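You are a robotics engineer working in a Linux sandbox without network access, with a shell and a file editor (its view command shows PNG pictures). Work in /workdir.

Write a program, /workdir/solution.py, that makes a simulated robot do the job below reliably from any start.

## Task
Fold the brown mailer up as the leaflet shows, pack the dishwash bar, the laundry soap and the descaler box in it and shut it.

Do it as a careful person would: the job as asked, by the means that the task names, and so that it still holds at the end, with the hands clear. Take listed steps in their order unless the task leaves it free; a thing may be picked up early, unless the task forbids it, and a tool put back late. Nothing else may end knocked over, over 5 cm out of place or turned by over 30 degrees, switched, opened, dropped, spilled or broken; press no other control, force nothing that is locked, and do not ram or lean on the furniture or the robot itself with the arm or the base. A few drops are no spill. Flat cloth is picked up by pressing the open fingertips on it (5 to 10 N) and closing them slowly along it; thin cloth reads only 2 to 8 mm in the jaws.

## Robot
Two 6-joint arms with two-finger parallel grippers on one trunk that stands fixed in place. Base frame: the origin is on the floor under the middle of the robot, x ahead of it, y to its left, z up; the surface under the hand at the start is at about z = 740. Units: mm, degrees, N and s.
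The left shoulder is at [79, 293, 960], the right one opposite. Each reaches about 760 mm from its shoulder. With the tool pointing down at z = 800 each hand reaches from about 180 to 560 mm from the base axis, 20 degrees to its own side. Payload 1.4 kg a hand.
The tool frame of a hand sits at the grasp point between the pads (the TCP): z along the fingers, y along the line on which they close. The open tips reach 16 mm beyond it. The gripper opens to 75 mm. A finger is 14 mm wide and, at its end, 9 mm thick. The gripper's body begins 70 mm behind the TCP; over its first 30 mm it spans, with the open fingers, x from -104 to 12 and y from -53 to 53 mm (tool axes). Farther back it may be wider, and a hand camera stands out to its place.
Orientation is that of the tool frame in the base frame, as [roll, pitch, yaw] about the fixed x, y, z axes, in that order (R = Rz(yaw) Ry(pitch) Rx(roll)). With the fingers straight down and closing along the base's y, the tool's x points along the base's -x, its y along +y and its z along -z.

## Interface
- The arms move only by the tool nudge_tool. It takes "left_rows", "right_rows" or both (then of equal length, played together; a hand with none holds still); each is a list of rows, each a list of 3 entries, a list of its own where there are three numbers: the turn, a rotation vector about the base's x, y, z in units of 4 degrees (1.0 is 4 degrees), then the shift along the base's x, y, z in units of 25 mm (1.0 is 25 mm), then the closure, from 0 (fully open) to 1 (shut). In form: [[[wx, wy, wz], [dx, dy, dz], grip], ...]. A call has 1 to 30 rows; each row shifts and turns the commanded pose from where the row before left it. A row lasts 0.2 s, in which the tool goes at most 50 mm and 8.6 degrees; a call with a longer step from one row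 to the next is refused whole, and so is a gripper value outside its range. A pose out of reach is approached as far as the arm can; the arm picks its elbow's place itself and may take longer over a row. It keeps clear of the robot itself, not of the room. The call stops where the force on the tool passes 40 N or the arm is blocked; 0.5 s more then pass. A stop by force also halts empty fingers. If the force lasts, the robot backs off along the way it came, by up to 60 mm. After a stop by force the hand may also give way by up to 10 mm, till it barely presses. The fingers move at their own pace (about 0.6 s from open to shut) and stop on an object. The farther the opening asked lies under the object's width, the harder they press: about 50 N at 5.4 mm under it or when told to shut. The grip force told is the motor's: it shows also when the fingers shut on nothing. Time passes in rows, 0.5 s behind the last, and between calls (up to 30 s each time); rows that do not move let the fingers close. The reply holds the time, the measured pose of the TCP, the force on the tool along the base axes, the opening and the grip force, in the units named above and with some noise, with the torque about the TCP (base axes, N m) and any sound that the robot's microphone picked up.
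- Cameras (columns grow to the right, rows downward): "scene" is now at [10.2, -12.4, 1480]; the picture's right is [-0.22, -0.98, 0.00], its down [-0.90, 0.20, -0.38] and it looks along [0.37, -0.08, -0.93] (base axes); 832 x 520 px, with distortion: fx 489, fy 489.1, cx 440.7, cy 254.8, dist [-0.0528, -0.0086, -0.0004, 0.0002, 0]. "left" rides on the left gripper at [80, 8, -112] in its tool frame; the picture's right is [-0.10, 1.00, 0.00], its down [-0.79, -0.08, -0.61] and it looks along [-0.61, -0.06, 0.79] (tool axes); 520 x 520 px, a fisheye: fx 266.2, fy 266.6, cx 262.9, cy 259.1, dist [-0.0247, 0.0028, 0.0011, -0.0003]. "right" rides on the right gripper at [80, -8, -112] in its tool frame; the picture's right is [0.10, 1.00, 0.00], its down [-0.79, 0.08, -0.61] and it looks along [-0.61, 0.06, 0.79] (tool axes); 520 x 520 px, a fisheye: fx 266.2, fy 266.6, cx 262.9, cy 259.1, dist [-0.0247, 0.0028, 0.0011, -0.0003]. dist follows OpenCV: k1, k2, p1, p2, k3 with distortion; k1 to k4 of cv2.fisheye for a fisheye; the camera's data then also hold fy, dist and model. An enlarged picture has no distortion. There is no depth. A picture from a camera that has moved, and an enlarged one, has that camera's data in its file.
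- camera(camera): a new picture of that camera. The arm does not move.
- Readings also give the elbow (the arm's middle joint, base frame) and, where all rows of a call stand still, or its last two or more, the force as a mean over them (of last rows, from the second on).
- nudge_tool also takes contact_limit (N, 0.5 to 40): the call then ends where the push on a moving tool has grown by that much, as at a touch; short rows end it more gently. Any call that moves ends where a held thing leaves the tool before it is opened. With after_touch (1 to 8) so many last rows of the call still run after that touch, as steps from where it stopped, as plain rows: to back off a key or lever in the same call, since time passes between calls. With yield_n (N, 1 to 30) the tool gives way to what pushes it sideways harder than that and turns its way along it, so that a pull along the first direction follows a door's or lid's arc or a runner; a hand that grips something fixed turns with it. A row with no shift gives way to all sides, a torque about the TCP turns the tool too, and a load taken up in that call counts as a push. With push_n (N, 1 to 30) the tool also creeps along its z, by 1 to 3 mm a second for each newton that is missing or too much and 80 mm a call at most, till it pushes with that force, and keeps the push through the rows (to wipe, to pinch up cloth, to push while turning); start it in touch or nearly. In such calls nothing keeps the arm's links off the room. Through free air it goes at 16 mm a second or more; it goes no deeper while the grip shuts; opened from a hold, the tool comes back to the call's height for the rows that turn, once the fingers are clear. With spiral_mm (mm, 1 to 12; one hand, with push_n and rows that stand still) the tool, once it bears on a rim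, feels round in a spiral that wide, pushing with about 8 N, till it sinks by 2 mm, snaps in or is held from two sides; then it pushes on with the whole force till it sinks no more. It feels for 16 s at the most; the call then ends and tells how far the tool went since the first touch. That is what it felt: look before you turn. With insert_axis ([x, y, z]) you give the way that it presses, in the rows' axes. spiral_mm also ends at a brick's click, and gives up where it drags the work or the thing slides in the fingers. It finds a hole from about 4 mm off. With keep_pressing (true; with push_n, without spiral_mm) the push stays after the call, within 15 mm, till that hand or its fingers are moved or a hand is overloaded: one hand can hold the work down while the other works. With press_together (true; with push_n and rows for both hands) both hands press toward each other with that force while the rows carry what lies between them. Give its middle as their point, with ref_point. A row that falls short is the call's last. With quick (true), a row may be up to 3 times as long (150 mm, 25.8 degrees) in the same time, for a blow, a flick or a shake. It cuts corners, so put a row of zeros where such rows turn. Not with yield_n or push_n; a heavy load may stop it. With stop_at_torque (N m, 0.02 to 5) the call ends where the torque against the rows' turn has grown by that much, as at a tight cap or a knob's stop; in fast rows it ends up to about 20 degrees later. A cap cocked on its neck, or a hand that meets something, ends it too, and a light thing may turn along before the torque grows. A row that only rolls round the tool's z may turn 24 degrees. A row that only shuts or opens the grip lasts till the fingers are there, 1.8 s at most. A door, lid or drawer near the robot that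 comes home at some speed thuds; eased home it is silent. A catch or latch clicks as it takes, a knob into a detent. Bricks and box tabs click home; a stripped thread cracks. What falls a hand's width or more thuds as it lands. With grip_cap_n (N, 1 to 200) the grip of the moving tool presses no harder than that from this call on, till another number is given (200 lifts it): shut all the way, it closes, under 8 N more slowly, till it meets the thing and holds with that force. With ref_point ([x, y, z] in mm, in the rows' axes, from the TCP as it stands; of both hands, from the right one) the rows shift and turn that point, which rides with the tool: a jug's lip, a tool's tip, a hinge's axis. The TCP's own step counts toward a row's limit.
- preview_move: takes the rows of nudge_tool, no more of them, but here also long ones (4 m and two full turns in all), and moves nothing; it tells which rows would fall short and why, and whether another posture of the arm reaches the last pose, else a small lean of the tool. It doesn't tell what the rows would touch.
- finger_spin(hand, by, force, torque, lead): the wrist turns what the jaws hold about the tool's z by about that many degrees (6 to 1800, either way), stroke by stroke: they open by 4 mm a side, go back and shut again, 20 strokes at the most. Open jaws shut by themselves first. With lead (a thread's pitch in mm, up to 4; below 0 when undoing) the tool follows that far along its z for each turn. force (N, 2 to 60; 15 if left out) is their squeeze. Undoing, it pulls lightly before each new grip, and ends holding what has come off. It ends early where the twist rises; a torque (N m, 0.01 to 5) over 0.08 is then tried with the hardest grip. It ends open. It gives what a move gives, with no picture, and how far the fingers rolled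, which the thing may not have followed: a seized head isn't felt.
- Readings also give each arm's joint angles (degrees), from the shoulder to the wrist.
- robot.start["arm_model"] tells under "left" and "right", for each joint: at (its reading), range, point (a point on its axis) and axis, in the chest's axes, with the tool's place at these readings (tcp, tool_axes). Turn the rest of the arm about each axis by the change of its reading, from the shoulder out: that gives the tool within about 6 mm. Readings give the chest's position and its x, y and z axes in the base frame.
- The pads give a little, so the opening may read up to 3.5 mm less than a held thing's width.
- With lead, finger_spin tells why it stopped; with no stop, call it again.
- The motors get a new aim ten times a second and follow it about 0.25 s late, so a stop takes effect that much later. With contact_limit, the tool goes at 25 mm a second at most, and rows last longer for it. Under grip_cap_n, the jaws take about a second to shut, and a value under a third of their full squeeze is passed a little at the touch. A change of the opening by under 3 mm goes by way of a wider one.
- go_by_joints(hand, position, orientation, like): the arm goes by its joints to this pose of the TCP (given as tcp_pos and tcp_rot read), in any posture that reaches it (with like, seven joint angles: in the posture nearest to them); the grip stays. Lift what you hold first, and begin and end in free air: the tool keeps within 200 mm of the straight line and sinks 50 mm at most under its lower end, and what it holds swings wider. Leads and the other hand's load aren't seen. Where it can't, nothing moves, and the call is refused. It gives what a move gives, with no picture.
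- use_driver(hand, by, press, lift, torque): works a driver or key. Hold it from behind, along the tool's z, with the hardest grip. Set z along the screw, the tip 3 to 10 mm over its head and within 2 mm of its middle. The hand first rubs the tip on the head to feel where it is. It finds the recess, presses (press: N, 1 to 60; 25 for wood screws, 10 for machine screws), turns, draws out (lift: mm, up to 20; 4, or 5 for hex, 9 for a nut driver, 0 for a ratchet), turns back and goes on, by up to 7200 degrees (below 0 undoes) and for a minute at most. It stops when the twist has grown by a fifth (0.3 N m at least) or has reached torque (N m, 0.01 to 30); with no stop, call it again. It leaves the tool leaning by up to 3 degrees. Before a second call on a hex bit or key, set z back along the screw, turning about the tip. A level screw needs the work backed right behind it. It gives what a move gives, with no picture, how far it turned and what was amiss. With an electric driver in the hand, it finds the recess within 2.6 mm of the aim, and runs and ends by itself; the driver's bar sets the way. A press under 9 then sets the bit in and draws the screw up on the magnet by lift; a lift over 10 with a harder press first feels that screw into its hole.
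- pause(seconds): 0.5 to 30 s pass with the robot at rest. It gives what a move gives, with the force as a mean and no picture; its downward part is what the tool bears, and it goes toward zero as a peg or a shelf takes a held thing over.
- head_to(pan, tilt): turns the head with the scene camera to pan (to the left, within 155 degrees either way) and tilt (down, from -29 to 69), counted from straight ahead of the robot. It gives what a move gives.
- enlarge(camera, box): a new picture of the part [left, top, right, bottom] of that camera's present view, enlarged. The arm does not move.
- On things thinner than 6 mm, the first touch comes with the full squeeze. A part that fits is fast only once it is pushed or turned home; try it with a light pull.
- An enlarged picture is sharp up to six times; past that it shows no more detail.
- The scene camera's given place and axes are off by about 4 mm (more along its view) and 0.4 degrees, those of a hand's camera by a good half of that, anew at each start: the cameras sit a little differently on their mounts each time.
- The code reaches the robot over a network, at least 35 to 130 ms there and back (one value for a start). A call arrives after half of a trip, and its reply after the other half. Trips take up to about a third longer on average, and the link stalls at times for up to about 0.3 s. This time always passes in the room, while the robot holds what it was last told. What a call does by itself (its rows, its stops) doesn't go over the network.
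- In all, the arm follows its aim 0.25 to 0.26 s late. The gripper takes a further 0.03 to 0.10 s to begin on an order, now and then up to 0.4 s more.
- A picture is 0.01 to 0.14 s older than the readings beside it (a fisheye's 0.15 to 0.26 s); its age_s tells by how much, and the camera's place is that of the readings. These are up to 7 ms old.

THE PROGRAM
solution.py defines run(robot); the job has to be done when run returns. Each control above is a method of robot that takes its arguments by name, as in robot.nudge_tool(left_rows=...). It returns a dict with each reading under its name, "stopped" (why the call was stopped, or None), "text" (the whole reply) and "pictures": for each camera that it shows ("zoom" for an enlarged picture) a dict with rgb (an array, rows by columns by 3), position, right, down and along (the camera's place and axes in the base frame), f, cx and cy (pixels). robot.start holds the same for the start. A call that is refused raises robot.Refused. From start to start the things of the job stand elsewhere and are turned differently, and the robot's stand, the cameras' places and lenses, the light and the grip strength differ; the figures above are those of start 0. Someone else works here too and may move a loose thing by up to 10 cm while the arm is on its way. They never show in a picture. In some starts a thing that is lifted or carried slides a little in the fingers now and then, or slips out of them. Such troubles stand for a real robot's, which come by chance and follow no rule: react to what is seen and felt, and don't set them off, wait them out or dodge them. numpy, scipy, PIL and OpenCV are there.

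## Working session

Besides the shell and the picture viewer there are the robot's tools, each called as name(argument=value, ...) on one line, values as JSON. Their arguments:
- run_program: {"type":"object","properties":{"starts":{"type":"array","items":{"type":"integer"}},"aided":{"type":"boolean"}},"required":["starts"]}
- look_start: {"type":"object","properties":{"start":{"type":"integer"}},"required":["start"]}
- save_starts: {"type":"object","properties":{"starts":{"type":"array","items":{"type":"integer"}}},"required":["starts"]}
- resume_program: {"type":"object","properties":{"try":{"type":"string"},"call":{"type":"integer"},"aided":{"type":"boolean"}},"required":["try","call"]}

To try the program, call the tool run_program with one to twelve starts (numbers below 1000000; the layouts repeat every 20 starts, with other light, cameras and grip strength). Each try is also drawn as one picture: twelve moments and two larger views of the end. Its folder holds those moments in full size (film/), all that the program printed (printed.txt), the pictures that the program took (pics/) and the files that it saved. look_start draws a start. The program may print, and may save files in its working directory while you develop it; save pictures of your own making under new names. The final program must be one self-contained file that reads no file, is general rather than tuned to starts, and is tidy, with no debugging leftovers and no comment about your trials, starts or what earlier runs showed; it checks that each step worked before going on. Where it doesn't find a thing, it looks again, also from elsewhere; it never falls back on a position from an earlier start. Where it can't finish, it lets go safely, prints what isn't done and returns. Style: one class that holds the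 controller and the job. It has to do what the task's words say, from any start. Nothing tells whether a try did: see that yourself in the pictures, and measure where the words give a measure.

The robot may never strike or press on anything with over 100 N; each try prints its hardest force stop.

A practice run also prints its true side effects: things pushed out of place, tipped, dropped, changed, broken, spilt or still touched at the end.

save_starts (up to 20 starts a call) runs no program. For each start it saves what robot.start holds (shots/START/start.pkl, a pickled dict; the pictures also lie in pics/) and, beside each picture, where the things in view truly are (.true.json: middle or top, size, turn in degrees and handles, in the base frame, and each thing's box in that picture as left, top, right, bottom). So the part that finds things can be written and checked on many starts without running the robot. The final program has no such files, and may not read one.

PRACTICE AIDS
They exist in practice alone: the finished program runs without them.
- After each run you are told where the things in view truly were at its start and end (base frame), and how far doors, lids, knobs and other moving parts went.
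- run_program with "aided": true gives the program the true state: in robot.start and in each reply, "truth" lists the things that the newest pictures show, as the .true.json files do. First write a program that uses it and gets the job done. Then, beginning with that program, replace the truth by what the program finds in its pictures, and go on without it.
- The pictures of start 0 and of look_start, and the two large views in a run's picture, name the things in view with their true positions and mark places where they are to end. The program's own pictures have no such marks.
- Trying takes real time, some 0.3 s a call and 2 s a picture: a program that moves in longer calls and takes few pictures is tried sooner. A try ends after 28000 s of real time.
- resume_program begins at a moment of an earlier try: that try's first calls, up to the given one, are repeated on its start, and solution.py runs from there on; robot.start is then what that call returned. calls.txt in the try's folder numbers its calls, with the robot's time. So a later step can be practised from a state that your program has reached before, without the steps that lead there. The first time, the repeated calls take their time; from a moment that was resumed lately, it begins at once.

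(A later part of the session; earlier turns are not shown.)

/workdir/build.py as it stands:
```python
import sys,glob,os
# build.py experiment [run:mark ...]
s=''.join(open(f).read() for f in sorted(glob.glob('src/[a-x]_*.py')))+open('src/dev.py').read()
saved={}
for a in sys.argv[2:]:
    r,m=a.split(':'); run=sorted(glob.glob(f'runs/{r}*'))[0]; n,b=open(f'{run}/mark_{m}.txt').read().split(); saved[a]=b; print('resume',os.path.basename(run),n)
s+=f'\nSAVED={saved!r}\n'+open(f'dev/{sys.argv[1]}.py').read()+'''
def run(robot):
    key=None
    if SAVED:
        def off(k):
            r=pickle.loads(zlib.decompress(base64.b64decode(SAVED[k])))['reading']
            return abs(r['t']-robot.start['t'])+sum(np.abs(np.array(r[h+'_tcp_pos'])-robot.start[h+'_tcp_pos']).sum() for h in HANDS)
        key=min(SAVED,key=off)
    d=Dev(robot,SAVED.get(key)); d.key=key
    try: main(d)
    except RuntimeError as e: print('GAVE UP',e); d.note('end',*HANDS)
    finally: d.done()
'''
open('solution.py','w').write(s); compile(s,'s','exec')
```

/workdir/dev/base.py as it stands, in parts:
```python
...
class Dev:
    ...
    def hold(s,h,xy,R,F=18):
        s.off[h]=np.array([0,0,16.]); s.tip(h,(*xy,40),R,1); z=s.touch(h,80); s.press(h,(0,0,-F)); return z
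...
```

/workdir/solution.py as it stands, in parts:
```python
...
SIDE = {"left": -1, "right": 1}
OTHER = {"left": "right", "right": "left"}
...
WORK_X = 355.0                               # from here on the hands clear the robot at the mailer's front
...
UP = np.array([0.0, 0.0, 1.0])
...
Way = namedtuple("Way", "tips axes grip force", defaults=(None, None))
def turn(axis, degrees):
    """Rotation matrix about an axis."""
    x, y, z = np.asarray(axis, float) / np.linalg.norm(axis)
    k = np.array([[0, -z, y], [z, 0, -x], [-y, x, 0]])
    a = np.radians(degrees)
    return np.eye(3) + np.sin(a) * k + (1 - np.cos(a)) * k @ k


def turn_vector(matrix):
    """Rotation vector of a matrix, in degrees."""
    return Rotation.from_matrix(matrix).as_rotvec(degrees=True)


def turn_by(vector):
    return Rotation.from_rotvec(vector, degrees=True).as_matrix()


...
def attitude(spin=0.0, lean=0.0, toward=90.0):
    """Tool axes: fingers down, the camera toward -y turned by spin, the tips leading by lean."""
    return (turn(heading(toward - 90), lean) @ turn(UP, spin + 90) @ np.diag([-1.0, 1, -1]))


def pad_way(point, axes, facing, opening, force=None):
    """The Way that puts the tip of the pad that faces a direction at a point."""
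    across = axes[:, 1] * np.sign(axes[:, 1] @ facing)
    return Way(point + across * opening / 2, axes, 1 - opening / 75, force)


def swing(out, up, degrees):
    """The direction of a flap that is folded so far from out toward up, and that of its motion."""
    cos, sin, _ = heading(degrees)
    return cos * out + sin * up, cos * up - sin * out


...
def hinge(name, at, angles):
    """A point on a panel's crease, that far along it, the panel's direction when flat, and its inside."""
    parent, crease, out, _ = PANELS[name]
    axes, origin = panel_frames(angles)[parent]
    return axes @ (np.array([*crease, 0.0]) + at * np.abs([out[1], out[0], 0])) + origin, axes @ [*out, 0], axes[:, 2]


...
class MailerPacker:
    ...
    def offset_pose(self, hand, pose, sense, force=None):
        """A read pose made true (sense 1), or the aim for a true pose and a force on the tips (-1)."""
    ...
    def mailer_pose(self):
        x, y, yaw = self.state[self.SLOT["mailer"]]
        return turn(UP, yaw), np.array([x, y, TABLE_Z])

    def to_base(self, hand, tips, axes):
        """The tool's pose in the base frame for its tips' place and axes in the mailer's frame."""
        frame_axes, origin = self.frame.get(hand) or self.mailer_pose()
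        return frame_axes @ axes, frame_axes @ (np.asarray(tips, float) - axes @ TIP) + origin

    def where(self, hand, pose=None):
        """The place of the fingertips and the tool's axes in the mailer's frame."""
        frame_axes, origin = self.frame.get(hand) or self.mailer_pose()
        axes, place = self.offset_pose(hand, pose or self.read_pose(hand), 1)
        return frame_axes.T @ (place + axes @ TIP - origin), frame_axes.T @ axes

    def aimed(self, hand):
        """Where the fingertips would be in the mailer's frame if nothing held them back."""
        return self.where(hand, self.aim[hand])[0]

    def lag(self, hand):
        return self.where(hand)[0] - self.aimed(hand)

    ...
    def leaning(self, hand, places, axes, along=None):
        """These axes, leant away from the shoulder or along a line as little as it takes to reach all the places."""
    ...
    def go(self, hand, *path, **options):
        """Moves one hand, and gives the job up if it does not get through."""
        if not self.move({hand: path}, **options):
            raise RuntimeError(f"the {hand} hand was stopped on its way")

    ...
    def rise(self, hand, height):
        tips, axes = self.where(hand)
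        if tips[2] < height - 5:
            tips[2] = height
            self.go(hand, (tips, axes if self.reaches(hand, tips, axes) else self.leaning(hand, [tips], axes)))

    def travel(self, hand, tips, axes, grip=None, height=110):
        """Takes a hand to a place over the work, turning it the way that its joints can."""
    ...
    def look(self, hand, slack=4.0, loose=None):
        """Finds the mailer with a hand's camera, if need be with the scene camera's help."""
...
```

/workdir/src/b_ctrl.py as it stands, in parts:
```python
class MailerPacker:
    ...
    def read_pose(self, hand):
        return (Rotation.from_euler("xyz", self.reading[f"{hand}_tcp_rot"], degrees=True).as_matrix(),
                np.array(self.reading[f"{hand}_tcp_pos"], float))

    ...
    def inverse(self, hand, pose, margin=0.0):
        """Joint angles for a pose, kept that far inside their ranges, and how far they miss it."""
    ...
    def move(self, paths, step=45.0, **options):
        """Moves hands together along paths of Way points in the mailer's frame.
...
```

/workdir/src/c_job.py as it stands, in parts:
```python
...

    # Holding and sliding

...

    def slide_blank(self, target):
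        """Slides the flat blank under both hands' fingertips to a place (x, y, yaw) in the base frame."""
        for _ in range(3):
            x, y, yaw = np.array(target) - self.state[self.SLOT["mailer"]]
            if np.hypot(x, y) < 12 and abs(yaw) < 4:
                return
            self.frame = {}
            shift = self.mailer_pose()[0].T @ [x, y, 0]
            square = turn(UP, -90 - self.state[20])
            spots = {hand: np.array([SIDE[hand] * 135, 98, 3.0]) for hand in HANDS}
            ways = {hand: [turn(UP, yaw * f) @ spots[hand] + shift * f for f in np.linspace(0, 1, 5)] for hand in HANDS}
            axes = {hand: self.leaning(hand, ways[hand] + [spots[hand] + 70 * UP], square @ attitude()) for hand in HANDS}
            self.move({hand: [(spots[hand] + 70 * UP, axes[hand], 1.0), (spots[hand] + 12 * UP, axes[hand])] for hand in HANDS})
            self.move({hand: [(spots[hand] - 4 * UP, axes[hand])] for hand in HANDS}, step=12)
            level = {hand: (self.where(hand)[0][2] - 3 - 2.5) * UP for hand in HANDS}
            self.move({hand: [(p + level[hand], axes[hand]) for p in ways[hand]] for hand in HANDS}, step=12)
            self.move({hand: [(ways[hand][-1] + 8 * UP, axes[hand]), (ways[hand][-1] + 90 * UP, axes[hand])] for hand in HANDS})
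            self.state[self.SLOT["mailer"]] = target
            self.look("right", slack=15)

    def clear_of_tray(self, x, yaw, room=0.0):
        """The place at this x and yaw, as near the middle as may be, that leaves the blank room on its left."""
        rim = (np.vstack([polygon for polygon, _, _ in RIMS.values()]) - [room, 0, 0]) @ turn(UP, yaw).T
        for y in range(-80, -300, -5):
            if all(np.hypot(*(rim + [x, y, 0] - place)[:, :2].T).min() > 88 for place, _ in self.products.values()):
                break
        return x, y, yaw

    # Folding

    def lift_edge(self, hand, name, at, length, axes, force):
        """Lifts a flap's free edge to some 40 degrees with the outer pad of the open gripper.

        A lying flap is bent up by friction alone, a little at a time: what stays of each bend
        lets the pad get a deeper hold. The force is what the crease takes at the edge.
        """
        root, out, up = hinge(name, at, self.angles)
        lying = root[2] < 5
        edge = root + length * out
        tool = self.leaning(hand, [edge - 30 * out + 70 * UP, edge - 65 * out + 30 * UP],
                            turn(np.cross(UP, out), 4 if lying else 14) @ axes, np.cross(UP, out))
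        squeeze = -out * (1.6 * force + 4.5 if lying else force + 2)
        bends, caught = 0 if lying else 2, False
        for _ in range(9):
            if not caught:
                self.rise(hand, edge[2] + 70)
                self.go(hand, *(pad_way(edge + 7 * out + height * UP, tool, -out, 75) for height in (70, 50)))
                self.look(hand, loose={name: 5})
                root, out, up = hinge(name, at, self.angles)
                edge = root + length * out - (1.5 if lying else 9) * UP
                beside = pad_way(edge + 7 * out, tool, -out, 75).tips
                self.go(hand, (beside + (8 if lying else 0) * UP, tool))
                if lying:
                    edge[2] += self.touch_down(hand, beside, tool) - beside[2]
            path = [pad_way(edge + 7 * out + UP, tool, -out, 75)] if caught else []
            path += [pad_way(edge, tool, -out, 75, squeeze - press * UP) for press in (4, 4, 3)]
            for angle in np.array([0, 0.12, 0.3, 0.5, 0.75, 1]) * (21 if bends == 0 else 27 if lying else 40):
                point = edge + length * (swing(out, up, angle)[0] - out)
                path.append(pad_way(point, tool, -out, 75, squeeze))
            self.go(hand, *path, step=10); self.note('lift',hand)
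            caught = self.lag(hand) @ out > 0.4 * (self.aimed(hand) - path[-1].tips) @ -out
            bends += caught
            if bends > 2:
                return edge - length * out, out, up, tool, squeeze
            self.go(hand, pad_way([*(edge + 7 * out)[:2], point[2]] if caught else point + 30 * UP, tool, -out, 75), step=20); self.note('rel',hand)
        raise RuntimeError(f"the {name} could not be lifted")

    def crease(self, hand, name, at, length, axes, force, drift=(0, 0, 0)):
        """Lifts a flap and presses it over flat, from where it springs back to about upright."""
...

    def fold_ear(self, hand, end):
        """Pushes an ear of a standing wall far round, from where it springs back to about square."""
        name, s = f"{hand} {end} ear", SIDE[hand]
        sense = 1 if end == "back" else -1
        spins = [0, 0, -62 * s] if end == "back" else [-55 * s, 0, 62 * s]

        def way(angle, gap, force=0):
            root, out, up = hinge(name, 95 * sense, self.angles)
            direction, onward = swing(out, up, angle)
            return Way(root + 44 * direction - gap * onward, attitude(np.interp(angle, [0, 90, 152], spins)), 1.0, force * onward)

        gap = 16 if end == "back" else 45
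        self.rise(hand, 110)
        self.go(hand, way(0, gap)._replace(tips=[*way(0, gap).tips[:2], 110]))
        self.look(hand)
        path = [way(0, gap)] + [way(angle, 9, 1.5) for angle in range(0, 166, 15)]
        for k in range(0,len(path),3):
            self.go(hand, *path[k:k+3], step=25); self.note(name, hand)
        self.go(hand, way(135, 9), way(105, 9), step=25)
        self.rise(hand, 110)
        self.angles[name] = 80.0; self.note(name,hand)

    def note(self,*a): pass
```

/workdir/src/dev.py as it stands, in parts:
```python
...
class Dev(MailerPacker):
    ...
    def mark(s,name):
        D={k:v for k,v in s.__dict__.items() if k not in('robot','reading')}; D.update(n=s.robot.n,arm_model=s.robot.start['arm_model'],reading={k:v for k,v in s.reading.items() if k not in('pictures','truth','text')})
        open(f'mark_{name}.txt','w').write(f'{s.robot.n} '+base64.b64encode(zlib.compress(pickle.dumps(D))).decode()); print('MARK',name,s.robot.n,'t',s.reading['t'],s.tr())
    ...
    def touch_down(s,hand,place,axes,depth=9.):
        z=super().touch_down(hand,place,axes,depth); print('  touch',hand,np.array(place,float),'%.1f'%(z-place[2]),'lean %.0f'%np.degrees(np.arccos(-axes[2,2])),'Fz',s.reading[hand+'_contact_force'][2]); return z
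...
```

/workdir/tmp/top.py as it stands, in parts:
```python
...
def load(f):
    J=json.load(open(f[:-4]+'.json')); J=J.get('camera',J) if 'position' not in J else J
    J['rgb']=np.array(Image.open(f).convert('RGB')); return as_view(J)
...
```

resume_program(try="036_start14", call=72, aided=true)

```text
start 14: the program ran to its end; ended at 115 s after 1 calls; force stops 0; side effects: parcel lid is still touched; picture: runs/039_start14/film.png
truly, at the start (base frame, mm): brown mailer middle [324.0, -141.0, 741.0], turned -85.0 degrees; dishwash bar middle [511.0, 231.0, 752.0], turned 101.0 degrees; brown mailer inside top [328.0, -141.0, 743.0], turned -85.0 degrees; laundry soap middle [428.0, 210.0, 752.0], turned 104.0 degrees; descaler box middle [346.0, 190.0, 752.0], turned 107.0 degrees; brown mailer left outer wall middle [312.0, -2.0, 741.0], turned to 0.0 degrees (shut 90.0, open 0.0); brown mailer back wall middle [422.0, -132.0, 741.0], turned to -0.0 degrees (shut 90.0, open 0.0); brown mailer front wall middle [227.0, -150.0, 741.0], turned to 0.0 degrees (shut 90.0, open 0.0); brown mailer left wall top middle [309.0, 33.0, 741.0], turned to 0.0 degrees (shut 90.0, open 0.0); brown mailer left back ear middle [409.0, 2.0, 741.0], turned to 0.0 degrees (shut 90.0, open 0.0); brown mailer left front ear middle [216.0, -15.0, 741.0], turned to -0.0 degrees (shut 90.0, open 0.0); bath cleaner card middle [246.0, 574.0, 778.0], turned -90.0 degrees; shelf divider middle [310.0, 397.0, 775.0], turned 0.0 degrees; brown mailer left inner wall middle [306.0, 67.0, 741.0], turned to 0.0 degrees (shut 90.0, open 0.0); shelf divider middle [360.0, 397.0, 775.0], turned 0.0 degrees; brown mailer right outer wall middle [336.0, -280.0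, 741.0], turned to 0.0 degrees (shut 90.0, open 0.0)
truly, at the end (base frame, mm): brown mailer middle [268.0, -123.0, 742.0], turned -68.0 degrees; dishwash bar middle [511.0, 231.0, 752.0], turned 101.0 degrees; brown mailer inside top [271.0, -121.0, 743.0], turned -68.0 degrees; laundry soap middle [428.0, 210.0, 752.0], turned 104.0 degrees; descaler box middle [346.0, 190.0, 752.0], turned 107.0 degrees; brown mailer right lid wing middle [487.0, -143.0, 765.0], turned to 84.8 degrees (shut 90.0, open 0.0); brown mailer lid middle [449.0, -51.0, 741.0], turned to 0.0 degrees (shut 90.0, open 0.0); brown mailer right back ear middle [407.0, -213.0, 742.0], turned to 0.1 degrees (shut 90.0, open 0.0); brown mailer back wall middle [359.0, -87.0, 741.0], turned to -0.0 degrees (shut 90.0, open 0.0); brown mailer left lid wing middle [414.0, 40.0, 765.0], turned to 88.4 degrees (shut 90.0, open 0.0); brown mailer tuck flap middle [535.0, -17.0, 742.0], turned to 0.1 degrees (shut 90.0, open 0.0); brown mailer left back ear middle [308.0, 38.0, 742.0], turned to 0.1 degrees (shut 90.0, open 0.0); brown mailer right outer wall middle [319.0, -253.0, 742.0], turned to 0.0 degrees (shut 90.0, open 0.0); brown mailer left outer wall middle [216.0, 7.0, 742.0], turned to -0.0 degrees (shut 90.0, open 0.0); brown mailer right wall top middle [332.0, -285.0, 742.0], turned to -0.0 degrees (shut 90.0, open 0.0); brown mailer left wall top middle [203.0, 40.0, 742.0], turned to 0.0 degrees (shut 90.0, open 0.0)
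truly, parts that move: brown mailer left outer wall turns from 90 (shut) to 0 (open) degrees: 0 at the start, 0 to 0 on the way, -0 at the end; brown mailer back wall turns from 90 (shut) to 0 (open) degrees: -0 at the start, -0 to -0 on the way, -0 at the end; brown mailer front wall turns from 90 (shut) to 0 (open) degrees: 0 at the start, 0 to 0 on the way, 0 at the end; brown mailer left wall top turns from 90 (shut) to 0 (open) degrees: 0 at the start, 0 to 0 on the way, 0 at the end; brown mailer left back ear turns from 90 (shut) to 0 (open) degrees: 0 at the start, 0 to 0.1 on the way, 0.1 at the end; brown mailer left front ear turns from 90 (shut) to 0 (open) degrees: -0 at the start, -0 to -0 on the way, -0 at the end; brown mailer left inner wall turns from 90 (shut) to 0 (open) degrees: 0 at the start, 0 to 0 on the way, 0 at the end; brown mailer right outer wall turns from 90 (shut) to 0 (open) degrees: 0 at the start, 0 to 0 on the way, 0 at the end
   SHORT 73 left hand out of reach, approached as far as the arm can: row 8 (row 8: joint 6 at its end (1 is at the shoulder); short by 3.0 mm and 2.0 degrees)
GAVE UP the left hand was stopped on its way
73 end l:[-20.2 136.3  86.3] lag[0. 0. 0.] F[ 1.  0. -0.] w19.8 r:[ 65.3 181.2  -0.1] lag[-5. -2. 10.] F[ 1.  2. 15.] w0.0 [[268.0, -123.0, 742.0] -68.0  rlw=85 llw=88]
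```

resume_program(try="036_start19", call=75, aided=true)

```text
start 19: the program crashed; ended at 115 s after 0 calls; force stops 0; side effects: parcel lid is still touched; parcel right dust is still touched; picture: runs/040_start19/film.png
truly, at the start (base frame, mm): brown mailer middle [432.0, -200.0, 741.0], turned -97.0 degrees; dishwash bar middle [481.0, 129.0, 752.0], turned -93.0 degrees; brown mailer inside top [436.0, -201.0, 743.0], turned -97.0 degrees; laundry soap middle [566.0, 129.0, 752.0], turned -90.0 degrees; descaler box middle [651.0, 130.0, 752.0], turned -86.0 degrees; brown mailer front wall middle [335.0, -188.0, 741.0], turned to 0.0 degrees (shut 90.0, open 0.0); bath cleaner card middle [346.0, 474.0, 778.0], turned -90.0 degrees; brown mailer right front ear middle [320.0, -322.0, 741.0], turned to -0.0 degrees (shut 90.0, open 0.0); brown mailer left front ear middle [353.0, -54.0, 741.0], turned to -0.0 degrees (shut 90.0, open 0.0); brown mailer right outer wall middle [415.0, -339.0, 741.0], turned to 0.0 degrees (shut 90.0, open 0.0); floor wash card middle [346.0, 586.0, 778.0], turned -90.0 degrees; brown mailer left outer wall middle [450.0, -61.0, 741.0], turned to 0.0 degrees (shut 90.0, open 0.0); brown mailer right wall top middle [411.0, -374.0, 741.0], turned to 0.0 degrees (shut 90.0, open 0.0); brown mailer back wall middle [530.0, -212.0, 741.0], turned to -0.0 degrees (shut 90.0, open 0.0); shelf divider middle [410.0, 297.0, 775.0], turned 0.0 degrees; brown mailer left wall top middle [454.0, -27.0, 741.0], turned to 0.0 degrees (shut 90.0, open 0.0)
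truly, at the end (base frame, mm): brown mailer middle [365.0, -189.0, 742.0], turned -72.0 degrees; dishwash bar middle [481.0, 131.0, 752.0], turned -94.0 degrees; brown mailer inside top [369.0, -188.0, 743.0], turned -72.0 degrees; laundry soap middle [566.0, 131.0, 752.0], turned -90.0 degrees; descaler box middle [651.0, 130.0, 752.0], turned -87.0 degrees; brown mailer right lid wing middle [581.0, -220.0, 765.0], turned to 90.1 degrees (shut 90.0, open 0.0); brown mailer lid middle [550.0, -128.0, 741.0], turned to 0.1 degrees (shut 90.0, open 0.0); brown mailer left lid wing middle [521.0, -36.0, 765.0], turned to 91.2 degrees (shut 90.0, open 0.0); brown mailer right back ear middle [499.0, -287.0, 742.0], turned to 0.1 degrees (shut 90.0, open 0.0); brown mailer back wall middle [458.0, -158.0, 741.0], turned to -0.1 degrees (shut 90.0, open 0.0); brown mailer tuck flap middle [638.0, -99.0, 742.0], turned to 0.1 degrees (shut 90.0, open 0.0); brown mailer left back ear middle [415.0, -31.0, 742.0], turned to 0.1 degrees (shut 90.0, open 0.0); brown mailer right outer wall middle [409.0, -322.0, 742.0], turned to 0.0 degrees (shut 90.0, open 0.0); brown mailer right wall top middle [419.0, -355.0, 742.0], turned to -0.0 degrees (shut 90.0, open 0.0); brown mailer right inner wall middle [430.0, -388.0, 742.0], turned to -0.0 degrees (shut 90.0, open 0.0); picking tray middle [566.0, 131.0, 745.0], turned -90.0 degrees
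truly, parts that move: brown mailer front wall turns from 90 (shut) to 0 (open) degrees: 0 at the start, 0 to 0 on the way, 0 at the end; brown mailer right front ear turns from 90 (shut) to 0 (open) degrees: -0 at the start, -0 to -0 on the way, -0 at the end; brown mailer left front ear turns from 90 (shut) to 0 (open) degrees: -0 at the start, -0 to -0 on the way, -0 at the end; brown mailer right outer wall turns from 90 (shut) to 0 (open) degrees: 0 at the start, 0 to 0 on the way, 0 at the end; brown mailer left outer wall turns from 90 (shut) to 0 (open) degrees: 0 at the start, 0 to 0 on the way, 0 at the end; brown mailer right wall top turns from 90 (shut) to 0 (open) degrees: 0 at the start, 0 to 0 on the way, -0 at the end; brown mailer back wall turns from 90 (shut) to 0 (open) degrees: -0 at the start, -0.1 to -0 on the way, -0.1 at the end; brown mailer left wall top turns from 90 (shut) to 0 (open) degrees: 0 at the start, 0 to 0 on the way, 0 at the end
Traceback (most recent call last):
  File "solution.py", line 946, in run
    try: main(d)
         ~~~~^^^
  File "solution.py", line 935, in main
    d.stand_aside('right',0)
    ^^^^^^^^^^^^^
AttributeError: 'Dev' object has no attribute 'stand_aside'
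```

```bash
cd /workdir; head -2 src/dev.py; python3 - <<'E'
s=open('src/c_job.py').read()
head=s[:s.index('    # Holding and sliding')]
slide=s[s.index('    def slide_blank('):s.index('    # Folding')]
ear=s[s.index('    def fold_ear('):s.index('    def note(')] if '    def note(' in s else s[s.index('    def fold_ear('):]
new=head+'''    def stand_aside(self, hand, y=100):
        place = np.array([190 * SIDE[hand], y, 150])
        self.travel(hand, place, self.leaning(hand, [place], attitude()), height=150)

    # Holding and sliding

    def hold_down(self, hand, place, axes=None, force=15.0, height=110):
        """Pins the card to the table with the shut fingertips."""
        spot = np.array([*place, 3.0])
        axes = self.leaning(hand, [spot, spot + height * UP], attitude() if axes is None else axes)
        self.travel(hand, spot + 14 * UP, axes, 1.0, height)
        spot[2] = self.touch_down(hand, spot, axes)
        self.go(hand, Way(spot, axes, force=-force * UP), step=12)
        spot[2] = max(self.where(hand)[0][2], spot[2] - 5)
        self.go(hand, Way(spot, axes, force=-force * UP), step=12)
        self.pins[hand] = (self.offset_pose(hand, self.to_base(hand, spot, axes), -1), force)

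'''+slide+'''    # Folding

    def lift_edge(self, hand, name, at, length, axes, force):
        """Lifts a flap's free edge to some 30 degrees with the outer pad of the open gripper.

        A lying flap is bent up by friction alone, a little at a time: what stays of each bend
        lets the pad get a deeper hold. The force is what the crease takes at the edge.
        """
        root, out, up = hinge(name, at, self.angles)
        edge = root + length * out
        tool = self.leaning(hand, [edge - 30 * out + 70 * UP, edge - 65 * out + 30 * UP],
                            turn(np.cross(UP, out), 4) @ axes, np.cross(UP, out))
        squeeze = -out * (1.6 * force + 4.5)
        bends, caught = 0, False
        for _ in range(9):
            if not caught:
                self.travel(hand, pad_way(edge + 7 * out + 50 * UP, tool, -out, 75).tips, tool, 0.0, 80)
                self.look(hand, loose={name: 5})
                edge = root + length * out - 1.5 * UP
                beside = pad_way(edge + 7 * out, tool, -out, 75).tips
                self.go(hand, (beside + 8 * UP, tool))
                edge[2] += self.touch_down(hand, beside, tool) - beside[2]
            path = [pad_way(edge + 7 * out + UP, tool, -out, 75)] if caught else []
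            path += [pad_way(edge, tool, -out, 75, squeeze - press * UP) for press in (4, 4, 3)]
            for angle in np.array([0, 0.12, 0.3, 0.5, 0.75, 1]) * (21 if bends == 0 else 27):
                point = edge + length * (swing(out, up, angle)[0] - out)
                path.append(pad_way(point, tool, -out, 75, squeeze))
            self.go(hand, *path, step=10); self.note('lift',hand)
            caught = self.lag(hand) @ out > 0.4 * (self.aimed(hand) - path[-1].tips) @ -out
            bends += caught
            if bends > 2:
                return tool
            self.go(hand, pad_way([*(edge + 7 * out)[:2], point[2]] if caught else point + 30 * UP, tool, -out, 75), step=20)
        raise RuntimeError(f"the {name} could not be lifted")

    def press_over(self, hand, name, at, length, tool, force, first, last):
        """Pushes a raised flap on with the outer pad, from one angle to another."""
        root, out, up = hinge(name, at, self.angles)
        end = root + (length - 13) * swing(out, up, last)[0] - 12 * out
        leant = turn_vector(self.leaning(hand, [end, end + 70 * UP], tool) @ tool.T)
        path = []
        for angle in np.linspace(first, last, 2 + (last - first) // 13):
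            direction, onward = swing(out, up, angle)
            point = root + direction * (length - 13) + np.interp(angle, [45, 90], [9, 0]) * out
            point[2] += np.interp(angle, [100, 178], [0, 3])
            share = np.interp(angle, [45, 80], [0, 1])
            push = force * (share * onward - (1 - share) * 2 * out)
            axes = turn_by(leant * np.interp(angle, [45, 120], [0, 1])) @ tool
            path.append(pad_way(point, axes, -out, np.interp(angle, [45, 90], [60, 28]), push))
        for k in range(0,len(path),4):
            self.go(hand, *path[k:k+4], step=20); self.note(name, hand)

    def crease_wing(self, hand):
        """Presses a wing over flat, from where it springs back to about square."""
        s, name = SIDE[hand], f"{hand} wing"
        self.stand_aside(hand)
        self.hold_down(OTHER[hand], (-55 * s, 180), attitude(0, 10, 90 - 90 * s))
        self.press_over(hand, name, 205, 53, self.lift_edge(hand, name, 205, 53, attitude(), 3), 3, 58, 178)
        self.rise(hand, 90)
        self.angles[name] = 88.0

    def raise_back_wall(self):
        """Draws the lid forward by its right wing, so that the back wall folds up under it.

        The blank is then carried out to where the hands have room at its front.
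        """
        self.stand_aside("right")
        self.hold_down("left", (25, 5), attitude(-180, 30, 0), force=20, height=90)
        grasp = np.array([98, 169.5, 12])
        axes = self.leaning("right", [grasp, grasp + 70 * UP], attitude(0, 15, 270), np.array([0, 1, 0]))
        self.travel("right", grasp + 70 * UP, axes, 0.2, 80)
        self.look("right")
        self.go("right", (grasp, axes))
        self.go("right", (grasp, axes, 1.0))
        root, out, up = hinge("back", 98, {})
        lever = self.where("right")[0] - root - 63 * out

        def tilt(angle):
            return np.interp(angle, [0, 30, 110, 165], [0, 15, 15, 38])

        def way(angle, force=0.0):
            rotation, (direction, onward) = turn([1, 0, 0], tilt(angle)), swing(out, up, angle)
            push = force * (onward - direction * np.interp(angle, [65, 100], [0, 1]))
            return Way(root + 63 * direction + rotation @ lever, rotation @ axes, None, push)

        def fold(angle, end):
            for _ in range(12):
                self.go("right", way(min(angle + 18, end + 4), 9), step=15)
                tips, held = self.where("right")
                _, y, z = tips - held @ axes.T @ lever - root
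                angle = np.degrees(np.arctan2(z, y)); self.note('z%d'%angle,'right')
                if angle > end:
                    return angle
            raise RuntimeError("the back wall does not fold")

        angle = fold(0, 118)
        self.go("left", ([-10, -10, 60], attitude(-180, 30, 0)), ([-100, -20, 150], attitude(-150, 30, 0)))
        angle = fold(angle, 163)
        self.go("right", *map(way, np.linspace(angle, 95, 5), (6, 4, 3, 2, 0)), step=15); self.note('rest','right')
        self.angles.update(back=95.0, lid=tilt(95) - 95)
        target = self.clear_of_tray(WORK_X, -90, 20)
        x, y, yaw = target - self.state[self.SLOT["mailer"]]
        shift, square = self.mailer_pose()[0].T @ [x, y, 0], turn(UP, yaw)
        self.go("right", (square @ way(90).tips + shift, square @ way(90).axes), step=20); self.note('carry','right')
        self.state[self.SLOT["mailer"]], self.frame = target, {}
        self.go("right", way(90)._replace(grip=0.6))
        self.rise("right", 170)
        self.angles.update(back=80.0, lid=-62.0)
        self.look("right", slack=10, loose={"back": 10, "lid": 10})

    def raise_front_wall(self):
        """Lifts the front wall in line with the pin, and presses it over where the hands clear each other."""
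        self.stand_aside("right", 0)
        self.hold_down("left", (-50, 30), attitude(-90, 22, 0), force=22)
        tool = self.lift_edge("right", "front", 25, 62.3, attitude(-90), 4.5)
        self.press_over("right", "front", 25, 62.3, tool, 4.5, 45, 85)
        root, out, up = hinge("front", 85, self.angles)
        clear = root + 72 * out + 20 * UP
        self.go("right", *(pad_way(clear + [x, 0, z], tool, -out, 60) for x, z in ((-60, 15), (0, 0))), step=25); self.note('half','right')
        self.press_over("right", "front", 85, 62.3, tool, 4.5, 45, 178)
        self.rise("right", 110)
        self.angles["front"] = 88.0

'''+ear+'''    def stand_side(self, hand):
        """Stands a side wall up, from where it springs back to a slant."""
        tool = self.lift_edge(hand, f"{hand} outer", 0, 130.3, attitude(), 1.3)
        root, out, up = hinge(f"{hand} outer", 0, self.angles)
        path = [pad_way(root + 120 * swing(out, up, a)[0], tool, -out, 75, -3 * out) for a in range(35, 96, 12)]
        self.go(hand, *path, step=20); self.note('up', hand)
        self.go(hand, *(pad_way(root + 118 * swing(out, up, a)[0], tool, -out, 75) for a in (80, 65, 50, 35)), step=25); self.note('back', hand)
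        self.rise(hand, 150); self.note('rel', hand)

    def roll_side(self, hand):
        """Rolls the inner wall over the ears and pinches its tabs home."""
        root, out, up = hinge(f"{hand} outer", 0, self.angles)
        top = root + 63 * up - 4 * out

        def way(point, lean, opening, force=None):
            return pad_way(point, turn(np.cross(UP, out), lean) @ attitude(), out, opening, force)

        self.go(hand, way(root + 150 * out + 150 * up, 15, 75), way(root + 135 * out + 45 * up, 15, 75))
        path = [way(root + 116 * swing(out, up, a)[0] + 7 * out, 15, 75, -2 * out) for a in range(30, 91, 15)]
        self.go(hand, *path, step=20); self.note('b1', hand)
        for a in range(105, 271, 15):
            direction, onward = swing(out, up, a)
            point = top + 48 * direction - 5 * onward
            gap = float(np.clip((root - point) @ out + np.interp(a, [180, 270], [8, 3]), 12, 75))
            self.go(hand, way(point, np.interp(a, [90, 180], [15, 0]), gap, 3 * onward), step=20); self.note('b%d' % a, hand)
        self.go(hand, way(point, 0, gap)._replace(grip=1.0)); self.note('pinch', hand)
        self.go(hand, way(point, 0, gap)._replace(grip=0.6)); self.note('open', hand)
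        self.rise(hand, 130)

'''
open('src/c_job.py','w').write(new)
E
cat > dev/x2.py <<'E'
def main(d):
    if '14' in d.key:
        d.raise_back_wall(); d.mark('z')
    else:
        d.raise_front_wall(); d.mark('front0'); d.look('right',loose={'front':12}); d.mark('front')
E
python3 build.py x2 036_start14:lw 036_start19:lw; grep -n "def " src/c_job.py; python3 -m pyflakes solution.py 2>&1 | head
```

```text
    def note(self,*a): pass
import pickle, base64, zlib
resume 036_start14 72
resume 036_start19 75
3:    def park(self, *hands):
13:    def find_mailer(self):
23:    def calibrate(self, hand):
38:    def stand_aside(self, hand, y=100):
44:    def hold_down(self, hand, place, axes=None, force=15.0, height=110):
55:    def slide_blank(self, target):
75:    def clear_of_tray(self, x, yaw, room=0.0):
85:    def lift_edge(self, hand, name, at, length, axes, force):
118:    def press_over(self, hand, name, at, length, tool, force, first, last):
135:    def crease_wing(self, hand):
144:    def raise_back_wall(self):
160:        def tilt(angle):
163:        def way(angle, force=0.0):
168:        def fold(angle, end):
193:    def raise_front_wall(self):
206:    def fold_ear(self, hand, end):
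212:        def way(angle, gap, force=0):
228:    def stand_side(self, hand):
237:    def roll_side(self, hand):
242:        def way(point, lean, opening, force=None):
python3.13: No module named pyflakes
```

resume_program(try="036_start14", call=72, aided=true)

```text
start 14: the program crashed; ended at 114 s after 1 calls; force stops 0; side effects: none; picture: runs/041_start14/film.png
truly, at the start (base frame, mm): brown mailer middle [324.0, -141.0, 741.0], turned -85.0 degrees; dishwash bar middle [511.0, 231.0, 752.0], turned 101.0 degrees; brown mailer inside top [328.0, -141.0, 743.0], turned -85.0 degrees; laundry soap middle [428.0, 210.0, 752.0], turned 104.0 degrees; descaler box middle [346.0, 190.0, 752.0], turned 107.0 degrees; brown mailer left outer wall middle [312.0, -2.0, 741.0], turned to 0.0 degrees (shut 90.0, open 0.0); brown mailer back wall middle [422.0, -132.0, 741.0], turned to -0.0 degrees (shut 90.0, open 0.0); brown mailer front wall middle [227.0, -150.0, 741.0], turned to 0.0 degrees (shut 90.0, open 0.0); brown mailer left wall top middle [309.0, 33.0, 741.0], turned to 0.0 degrees (shut 90.0, open 0.0); brown mailer left back ear middle [409.0, 2.0, 741.0], turned to 0.0 degrees (shut 90.0, open 0.0); brown mailer left front ear middle [216.0, -15.0, 741.0], turned to -0.0 degrees (shut 90.0, open 0.0); bath cleaner card middle [246.0, 574.0, 778.0], turned -90.0 degrees; shelf divider middle [310.0, 397.0, 775.0], turned 0.0 degrees; brown mailer left inner wall middle [306.0, 67.0, 741.0], turned to 0.0 degrees (shut 90.0, open 0.0); shelf divider middle [360.0, 397.0, 775.0], turned 0.0 degrees; brown mailer right outer wall middle [336.0, -280.0, 741.0], turned to 0.0 degrees (shut 90.0, open 0.0)
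truly, at the end (base frame, mm): brown mailer middle [268.0, -123.0, 742.0], turned -68.0 degrees; dishwash bar middle [511.0, 231.0, 752.0], turned 101.0 degrees; brown mailer inside top [271.0, -122.0, 743.0], turned -68.0 degrees; laundry soap middle [428.0, 210.0, 752.0], turned 104.0 degrees; descaler box middle [346.0, 190.0, 752.0], turned 107.0 degrees; brown mailer left lid wing middle [414.0, 40.0, 765.0], turned to 88.4 degrees (shut 90.0, open 0.0); brown mailer lid middle [449.0, -51.0, 741.0], turned to 0.0 degrees (shut 90.0, open 0.0); brown mailer tuck flap middle [535.0, -17.0, 742.0], turned to 0.1 degrees (shut 90.0, open 0.0); brown mailer right lid wing middle [486.0, -143.0, 765.0], turned to 84.8 degrees (shut 90.0, open 0.0); brown mailer back wall middle [359.0, -87.0, 742.0], turned to -0.0 degrees (shut 90.0, open 0.0); brown mailer left back ear middle [308.0, 38.0, 742.0], turned to 0.1 degrees (shut 90.0, open 0.0); brown mailer right back ear middle [407.0, -213.0, 742.0], turned to 0.1 degrees (shut 90.0, open 0.0); picking tray middle [428.0, 210.0, 745.0], turned 104.0 degrees; brown mailer left outer wall middle [216.0, 7.0, 742.0], turned to -0.0 degrees (shut 90.0, open 0.0); brown mailer right outer wall middle [319.0, -253.0, 742.0], turned to 0.0 degrees (shut 90.0, open 0.0); brown mailer right wall top middle [332.0, -286.0, 742.0], turned to -0.0 degrees (shut 90.0, open 0.0)
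truly, parts that move: brown mailer left outer wall turns from 90 (shut) to 0 (open) degrees: 0 at the start, 0 to 0 on the way, -0 at the end; brown mailer back wall turns from 90 (shut) to 0 (open) degrees: -0 at the start, -0 to -0 on the way, -0 at the end; brown mailer front wall turns from 90 (shut) to 0 (open) degrees: 0 at the start, 0 to 0 on the way, 0 at the end; brown mailer left wall top turns from 90 (shut) to 0 (open) degrees: 0 at the start, 0 to 0 on the way, 0 at the end; brown mailer left back ear turns from 90 (shut) to 0 (open) degrees: 0 at the start, 0 to 0.1 on the way, 0.1 at the end; brown mailer left front ear turns from 90 (shut) to 0 (open) degrees: -0 at the start, -0 to -0 on the way, -0 at the end; brown mailer left inner wall turns from 90 (shut) to 0 (open) degrees: 0 at the start, 0 to 0 on the way, 0 at the end; brown mailer right outer wall turns from 90 (shut) to 0 (open) degrees: 0 at the start, 0 to 0 on the way, 0 at the end
Traceback (most recent call last):
  File "solution.py", line 984, in run
    try: main(d)
         ~~~~^^^
  File "solution.py", line 972, in main
    d.raise_back_wall(); d.mark('z')
    ~~~~~~~~~~~~~~~~~^^
  File "solution.py", line 800, in raise_back_wall
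    self.stand_aside("right")
    ~~~~~~~~~~~~~~~~^^^^^^^^^
  File "solution.py", line 691, in stand_aside
    self.travel(hand, place, self.leaning(hand, [place], attitude()), height=150)
    ~~~~~~~~~~~^^^^^^^^^^^^^^^^^^^^^^^^^^^^^^^^^^^^^^^^^^^^^^^^^^^^^^^^^^^^^^^^^^
  File "solution.py", line 548, in travel
    self.go(hand, *turned, (end, axes, grip), *[(tips, axes)] * (tips[2] < height))
                                               ~~~~~~~~~~~~~~~^~~~~~~~~~~~~~~~~~~~
TypeError: can't multiply sequence by non-int of type 'numpy.bool'
```

resume_program(try="036_start19", call=75, aided=true)

```text
start 19: the program crashed; ended at 117 s after 1 calls; force stops 0; side effects: none; picture: runs/042_start19/film.png
truly, at the start (base frame, mm): brown mailer middle [432.0, -200.0, 741.0], turned -97.0 degrees; dishwash bar middle [481.0, 129.0, 752.0], turned -93.0 degrees; brown mailer inside top [436.0, -201.0, 743.0], turned -97.0 degrees; laundry soap middle [566.0, 129.0, 752.0], turned -90.0 degrees; descaler box middle [651.0, 130.0, 752.0], turned -86.0 degrees; brown mailer front wall middle [335.0, -188.0, 741.0], turned to 0.0 degrees (shut 90.0, open 0.0); bath cleaner card middle [346.0, 474.0, 778.0], turned -90.0 degrees; brown mailer right front ear middle [320.0, -322.0, 741.0], turned to -0.0 degrees (shut 90.0, open 0.0); brown mailer left front ear middle [353.0, -54.0, 741.0], turned to -0.0 degrees (shut 90.0, open 0.0); brown mailer right outer wall middle [415.0, -339.0, 741.0], turned to 0.0 degrees (shut 90.0, open 0.0); floor wash card middle [346.0, 586.0, 778.0], turned -90.0 degrees; brown mailer left outer wall middle [450.0, -61.0, 741.0], turned to 0.0 degrees (shut 90.0, open 0.0); brown mailer right wall top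 middle [411.0, -374.0, 741.0], turned to 0.0 degrees (shut 90.0, open 0.0); brown mailer back wall middle [530.0, -212.0, 741.0], turned to -0.0 degrees (shut 90.0, open 0.0); shelf divider middle [410.0, 297.0, 775.0], turned 0.0 degrees; brown mailer left wall top middle [454.0, -27.0, 741.0], turned to 0.0 degrees (shut 90.0, open 0.0)
truly, at the end (base frame, mm): brown mailer middle [365.0, -189.0, 742.0], turned -72.0 degrees; dishwash bar middle [481.0, 131.0, 752.0], turned -94.0 degrees; brown mailer inside top [369.0, -188.0, 743.0], turned -72.0 degrees; laundry soap middle [566.0, 131.0, 752.0], turned -90.0 degrees; descaler box middle [651.0, 130.0, 752.0], turned -87.0 degrees; brown mailer left lid wing middle [521.0, -35.0, 765.0], turned to 88.7 degrees (shut 90.0, open 0.0); brown mailer lid middle [550.0, -128.0, 741.0], turned to 0.0 degrees (shut 90.0, open 0.0); brown mailer tuck flap middle [638.0, -99.0, 742.0], turned to 0.1 degrees (shut 90.0, open 0.0); brown mailer right lid wing middle [581.0, -221.0, 765.0], turned to 88.8 degrees (shut 90.0, open 0.0); brown mailer back wall middle [458.0, -158.0, 742.0], turned to -0.0 degrees (shut 90.0, open 0.0); brown mailer left back ear middle [415.0, -31.0, 742.0], turned to 0.1 degrees (shut 90.0, open 0.0); brown mailer right back ear middle [499.0, -287.0, 742.0], turned to 0.1 degrees (shut 90.0, open 0.0); picking tray middle [566.0, 131.0, 745.0], turned -90.0 degrees; brown mailer left outer wall middle [321.0, -56.0, 742.0], turned to -0.0 degrees (shut 90.0, open 0.0); brown mailer right outer wall middle [408.0, -322.0, 742.0], turned to 0.0 degrees (shut 90.0, open 0.0); brown mailer left wall top middle [310.0, -23.0, 742.0], turned to 0.1 degrees (shut 90.0, open 0.0)
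truly, parts that move: brown mailer front wall turns from 90 (shut) to 0 (open) degrees: 0 at the start, 0 to 0 on the way, 0 at the end; brown mailer right front ear turns from 90 (shut) to 0 (open) degrees: -0 at the start, -0 to -0 on the way, -0 at the end; brown mailer left front ear turns from 90 (shut) to 0 (open) degrees: -0 at the start, -0 to -0 on the way, -0 at the end; brown mailer right outer wall turns from 90 (shut) to 0 (open) degrees: 0 at the start, 0 to 0 on the way, 0 at the end; brown mailer left outer wall turns from 90 (shut) to 0 (open) degrees: 0 at the start, 0 to 0 on the way, -0 at the end; brown mailer right wall top turns from 90 (shut) to 0 (open) degrees: 0 at the start, 0 to 0 on the way, -0 at the end; brown mailer back wall turns from 90 (shut) to 0 (open) degrees: -0 at the start, -0.1 to -0 on the way, -0 at the end; brown mailer left wall top turns from 90 (shut) to 0 (open) degrees: 0 at the start, 0 to 0.1 on the way, 0.1 at the end
Traceback (most recent call last):
  File "solution.py", line 984, in run
    try: main(d)
         ~~~~^^^
  File "solution.py", line 974, in main
    d.raise_front_wall(); d.mark('front0'); d.look('right',loose={'front':12}); d.mark('front')
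    ~~~~~~~~~~~~~~~~~~^^
  File "solution.py", line 846, in raise_front_wall
    self.stand_aside("right", 0)
    ~~~~~~~~~~~~~~~~^^^^^^^^^^^^
  File "solution.py", line 691, in stand_aside
    self.travel(hand, place, self.leaning(hand, [place], attitude()), height=150)
    ~~~~~~~~~~~^^^^^^^^^^^^^^^^^^^^^^^^^^^^^^^^^^^^^^^^^^^^^^^^^^^^^^^^^^^^^^^^^^
  File "solution.py", line 548, in travel
    self.go(hand, *turned, (end, axes, grip), *[(tips, axes)] * (tips[2] < height))
                                               ~~~~~~~~~~~~~~~^~~~~~~~~~~~~~~~~~~~
TypeError: can't multiply sequence by non-int of type 'numpy.bool'
```

```bash
cd /workdir; sed -i 's/\*\[(tips, axes)\] \* (tips\[2\] < height))/*([(tips, axes)] if tips[2] < height else []))/' src/b_ctrl.py
cat > dry.py <<'E'
# dry run of solution.py (dev build) with an ideal arm and no sight
import sys,os,pickle,zlib,base64,runpy,numpy as np,traceback
from scipy.spatial.transform import Rotation as Rot
G=runpy.run_path('/workdir/solution.py'); G=G['run'].__globals__
os.makedirs('/tmp/dry',exist_ok=True); os.chdir('/tmp/dry')
S=pickle.load(open('/workdir/shots/14/start.pkl','rb'))
class Fake:
    Refused=Exception
    def __init__(s): s.start=S
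    def nudge_tool(s,**kw):
        d=s.d; r=dict(d.reading); r.update(stopped=None,text=''); n=0
        for h in('left','right'):
            rows=kw.get(h+'_rows')
            if not rows: continue
            R,p=d.read_pose(h); n=len(rows)
            for k,(w,t,g) in enumerate(rows):
                assert np.linalg.norm(w)*4<8.6 and np.linalg.norm(t)*25<50 and -1e-9<=g<=1+1e-9,(w,t,g)
                R=Rot.from_rotvec(np.array(w)*4,degrees=True).as_matrix()@R; p=p+25*np.array(t)
                if k%3==2 or k==n-1:
                    q,m=d.inverse(h,(R,p))
                    if m>1: print('   DRY reach',h,'row',k,p.round(),q.round(),round(m,1),[f.name for f in traceback.extract_stack()[-7:-3]])
                    r[h+'_joint angles']=list(np.insert(q,2,0)); d.reading=dict(r)
            r[h+'_tcp_pos']=p; r[h+'_tcp_rot']=Rot.from_matrix(R).as_euler('xyz',degrees=True); r[h+'_gripper_width']=max(75*(1-g),2.); r[h+'_contact_force']=np.zeros(3)
        r['t']=round(r['t']+.2*n+.6,1); return r
    def pause(s,seconds): return s.d.reading
    def head_to(s,**k): return s.d.reading
class Dry(G['Dev']):
    def look(s,*a,**k): return {'share':1}
    def shot(s,*a,**k): pass
    def note(s,*a): pass
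    def mark(s,n): print('  mark',n,s.reading['t'])
    def lag(s,h): return s.where(h)[0]
    def touch_down(s,h,p,a,depth=9): s.go(h,(p,a)); return p[2]
for key,b in G['SAVED'].items():
    f=Fake(); d=Dry(f,b); f.d=d; d.key=key; d.aim={h:d.read_pose(h) for h in d.aim}; print('dry',key)
    try: G['main'](d)
    except RuntimeError as e: print('GAVE UP',e,[f.name for f in traceback.extract_tb(e.__traceback__)[1:]])
E
python3 build.py x2 036_start14:lw 036_start19:lw; time python3 dry.py
```

```text
resume 036_start14 72
resume 036_start19 75
dry 036_start14:lw
GAVE UP the back wall does not fold ['main', 'raise_back_wall', 'fold']
dry 036_start19:lw
  mark front0 156.3
  mark front 156.3
real	0m2.491s
user	0m2.604s
sys	0m0.107s
```

```bash
cd /workdir; python3 - <<'E'
s=open('dry.py').read()
s=s.replace("    def shot(s","""    def move(s,paths,step=45.,**o):
        return super().move({h:[G['Way'](*w)._replace(force=None) for w in p] for h,p in paths.items()},step,**o)
    def shot(s""")
open('dry.py','w').write(s)
E
python3 dry.py
```

```text
dry 036_start14:lw
  mark z 146.5
dry 036_start19:lw
  mark front0 150.5
  mark front 150.5
```

resume_program(try="036_start14", call=72, aided=true)

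```text
start 14: the program ran to its end; ended at 121 s after 3 calls; force stops 0; side effects: none; picture: runs/043_start14/film.png
truly, at the start (base frame, mm): brown mailer middle [324.0, -141.0, 741.0], turned -85.0 degrees; dishwash bar middle [511.0, 231.0, 752.0], turned 101.0 degrees; brown mailer inside top [328.0, -141.0, 743.0], turned -85.0 degrees; laundry soap middle [428.0, 210.0, 752.0], turned 104.0 degrees; descaler box middle [346.0, 190.0, 752.0], turned 107.0 degrees; brown mailer left outer wall middle [312.0, -2.0, 741.0], turned to 0.0 degrees (shut 90.0, open 0.0); brown mailer back wall middle [422.0, -132.0, 741.0], turned to -0.0 degrees (shut 90.0, open 0.0); brown mailer front wall middle [227.0, -150.0, 741.0], turned to 0.0 degrees (shut 90.0, open 0.0); brown mailer left wall top middle [309.0, 33.0, 741.0], turned to 0.0 degrees (shut 90.0, open 0.0); brown mailer left back ear middle [409.0, 2.0, 741.0], turned to 0.0 degrees (shut 90.0, open 0.0); brown mailer left front ear middle [216.0, -15.0, 741.0], turned to -0.0 degrees (shut 90.0, open 0.0); bath cleaner card middle [246.0, 574.0, 778.0], turned -90.0 degrees; shelf divider middle [310.0, 397.0, 775.0], turned 0.0 degrees; brown mailer left inner wall middle [306.0, 67.0, 741.0], turned to 0.0 degrees (shut 90.0, open 0.0); shelf divider middle [360.0, 397.0, 775.0], turned 0.0 degrees; brown mailer right outer wall middle [336.0, -280.0, 741.0], turned to 0.0 degrees (shut 90.0, open 0.0)
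truly, at the end (base frame, mm): brown mailer middle [268.0, -123.0, 742.0], turned -68.0 degrees; dishwash bar middle [511.0, 231.0, 752.0], turned 101.0 degrees; brown mailer inside top [271.0, -122.0, 743.0], turned -68.0 degrees; laundry soap middle [428.0, 210.0, 752.0], turned 104.0 degrees; descaler box middle [346.0, 190.0, 752.0], turned 107.0 degrees; brown mailer back wall middle [359.0, -87.0, 742.0], turned to -0.0 degrees (shut 90.0, open 0.0); brown mailer front wall middle [177.0, -159.0, 742.0], turned to 0.0 degrees (shut 90.0, open 0.0); brown mailer right outer wall middle [319.0, -253.0, 742.0], turned to 0.0 degrees (shut 90.0, open 0.0); brown mailer right back ear middle [407.0, -213.0, 742.0], turned to 0.1 degrees (shut 90.0, open 0.0); brown mailer right wall top middle [332.0, -286.0, 742.0], turned to -0.0 degrees (shut 90.0, open 0.0); brown mailer left outer wall middle [216.0, 7.0, 742.0], turned to -0.0 degrees (shut 90.0, open 0.0); brown mailer right front ear middle [227.0, -284.0, 742.0], turned to 0.0 degrees (shut 90.0, open 0.0); brown mailer left back ear middle [308.0, 38.0, 742.0], turned to 0.1 degrees (shut 90.0, open 0.0); brown mailer right inner wall middle [345.0, -318.0, 742.0], turned to -0.0 degrees (shut 90.0, open 0.0); brown mailer lid middle [449.0, -51.0, 741.0], turned to 0.0 degrees (shut 90.0, open 0.0); brown mailer right lid wing middle [486.0, -143.0, 765.0], turned to 84.8 degrees (shut 90.0, open 0.0)
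truly, parts that move: brown mailer left outer wall turns from 90 (shut) to 0 (open) degrees: 0 at the start, 0 to 0 on the way, -0 at the end; brown mailer back wall turns from 90 (shut) to 0 (open) degrees: -0 at the start, -0 to -0 on the way, -0 at the end; brown mailer front wall turns from 90 (shut) to 0 (open) degrees: 0 at the start, 0 to 0 on the way, 0 at the end; brown mailer left wall top turns from 90 (shut) to 0 (open) degrees: 0 at the start, 0 to 0 on the way, 0 at the end; brown mailer left back ear turns from 90 (shut) to 0 (open) degrees: 0 at the start, 0 to 0.1 on the way, 0.1 at the end; brown mailer left front ear turns from 90 (shut) to 0 (open) degrees: -0 at the start, -0 to -0 on the way, -0 at the end; brown mailer left inner wall turns from 90 (shut) to 0 (open) degrees: 0 at the start, 0 to 0 on the way, 0 at the end; brown mailer right outer wall turns from 90 (shut) to 0 (open) degrees: 0 at the start, 0 to 0 on the way, 0 at the end
   SHORT 75 left hand out of reach, approached as far as the arm can: row 26 (row 26: the arm would meet the robot's body; short by 24.0 mm and 0.0 degrees)
GAVE UP the left hand was stopped on its way
75 end l:[26.   7.9 42.2] lag[0. 0. 0.] F[-3. -0.  2.] w0.1 r:[192.3  96.6 148.9] lag[ 2. -3. -1.] F[-0.  0.  0.] w0.0 [[268.0, -123.0, 742.0] -68.0  rlw=85 llw=88]
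```

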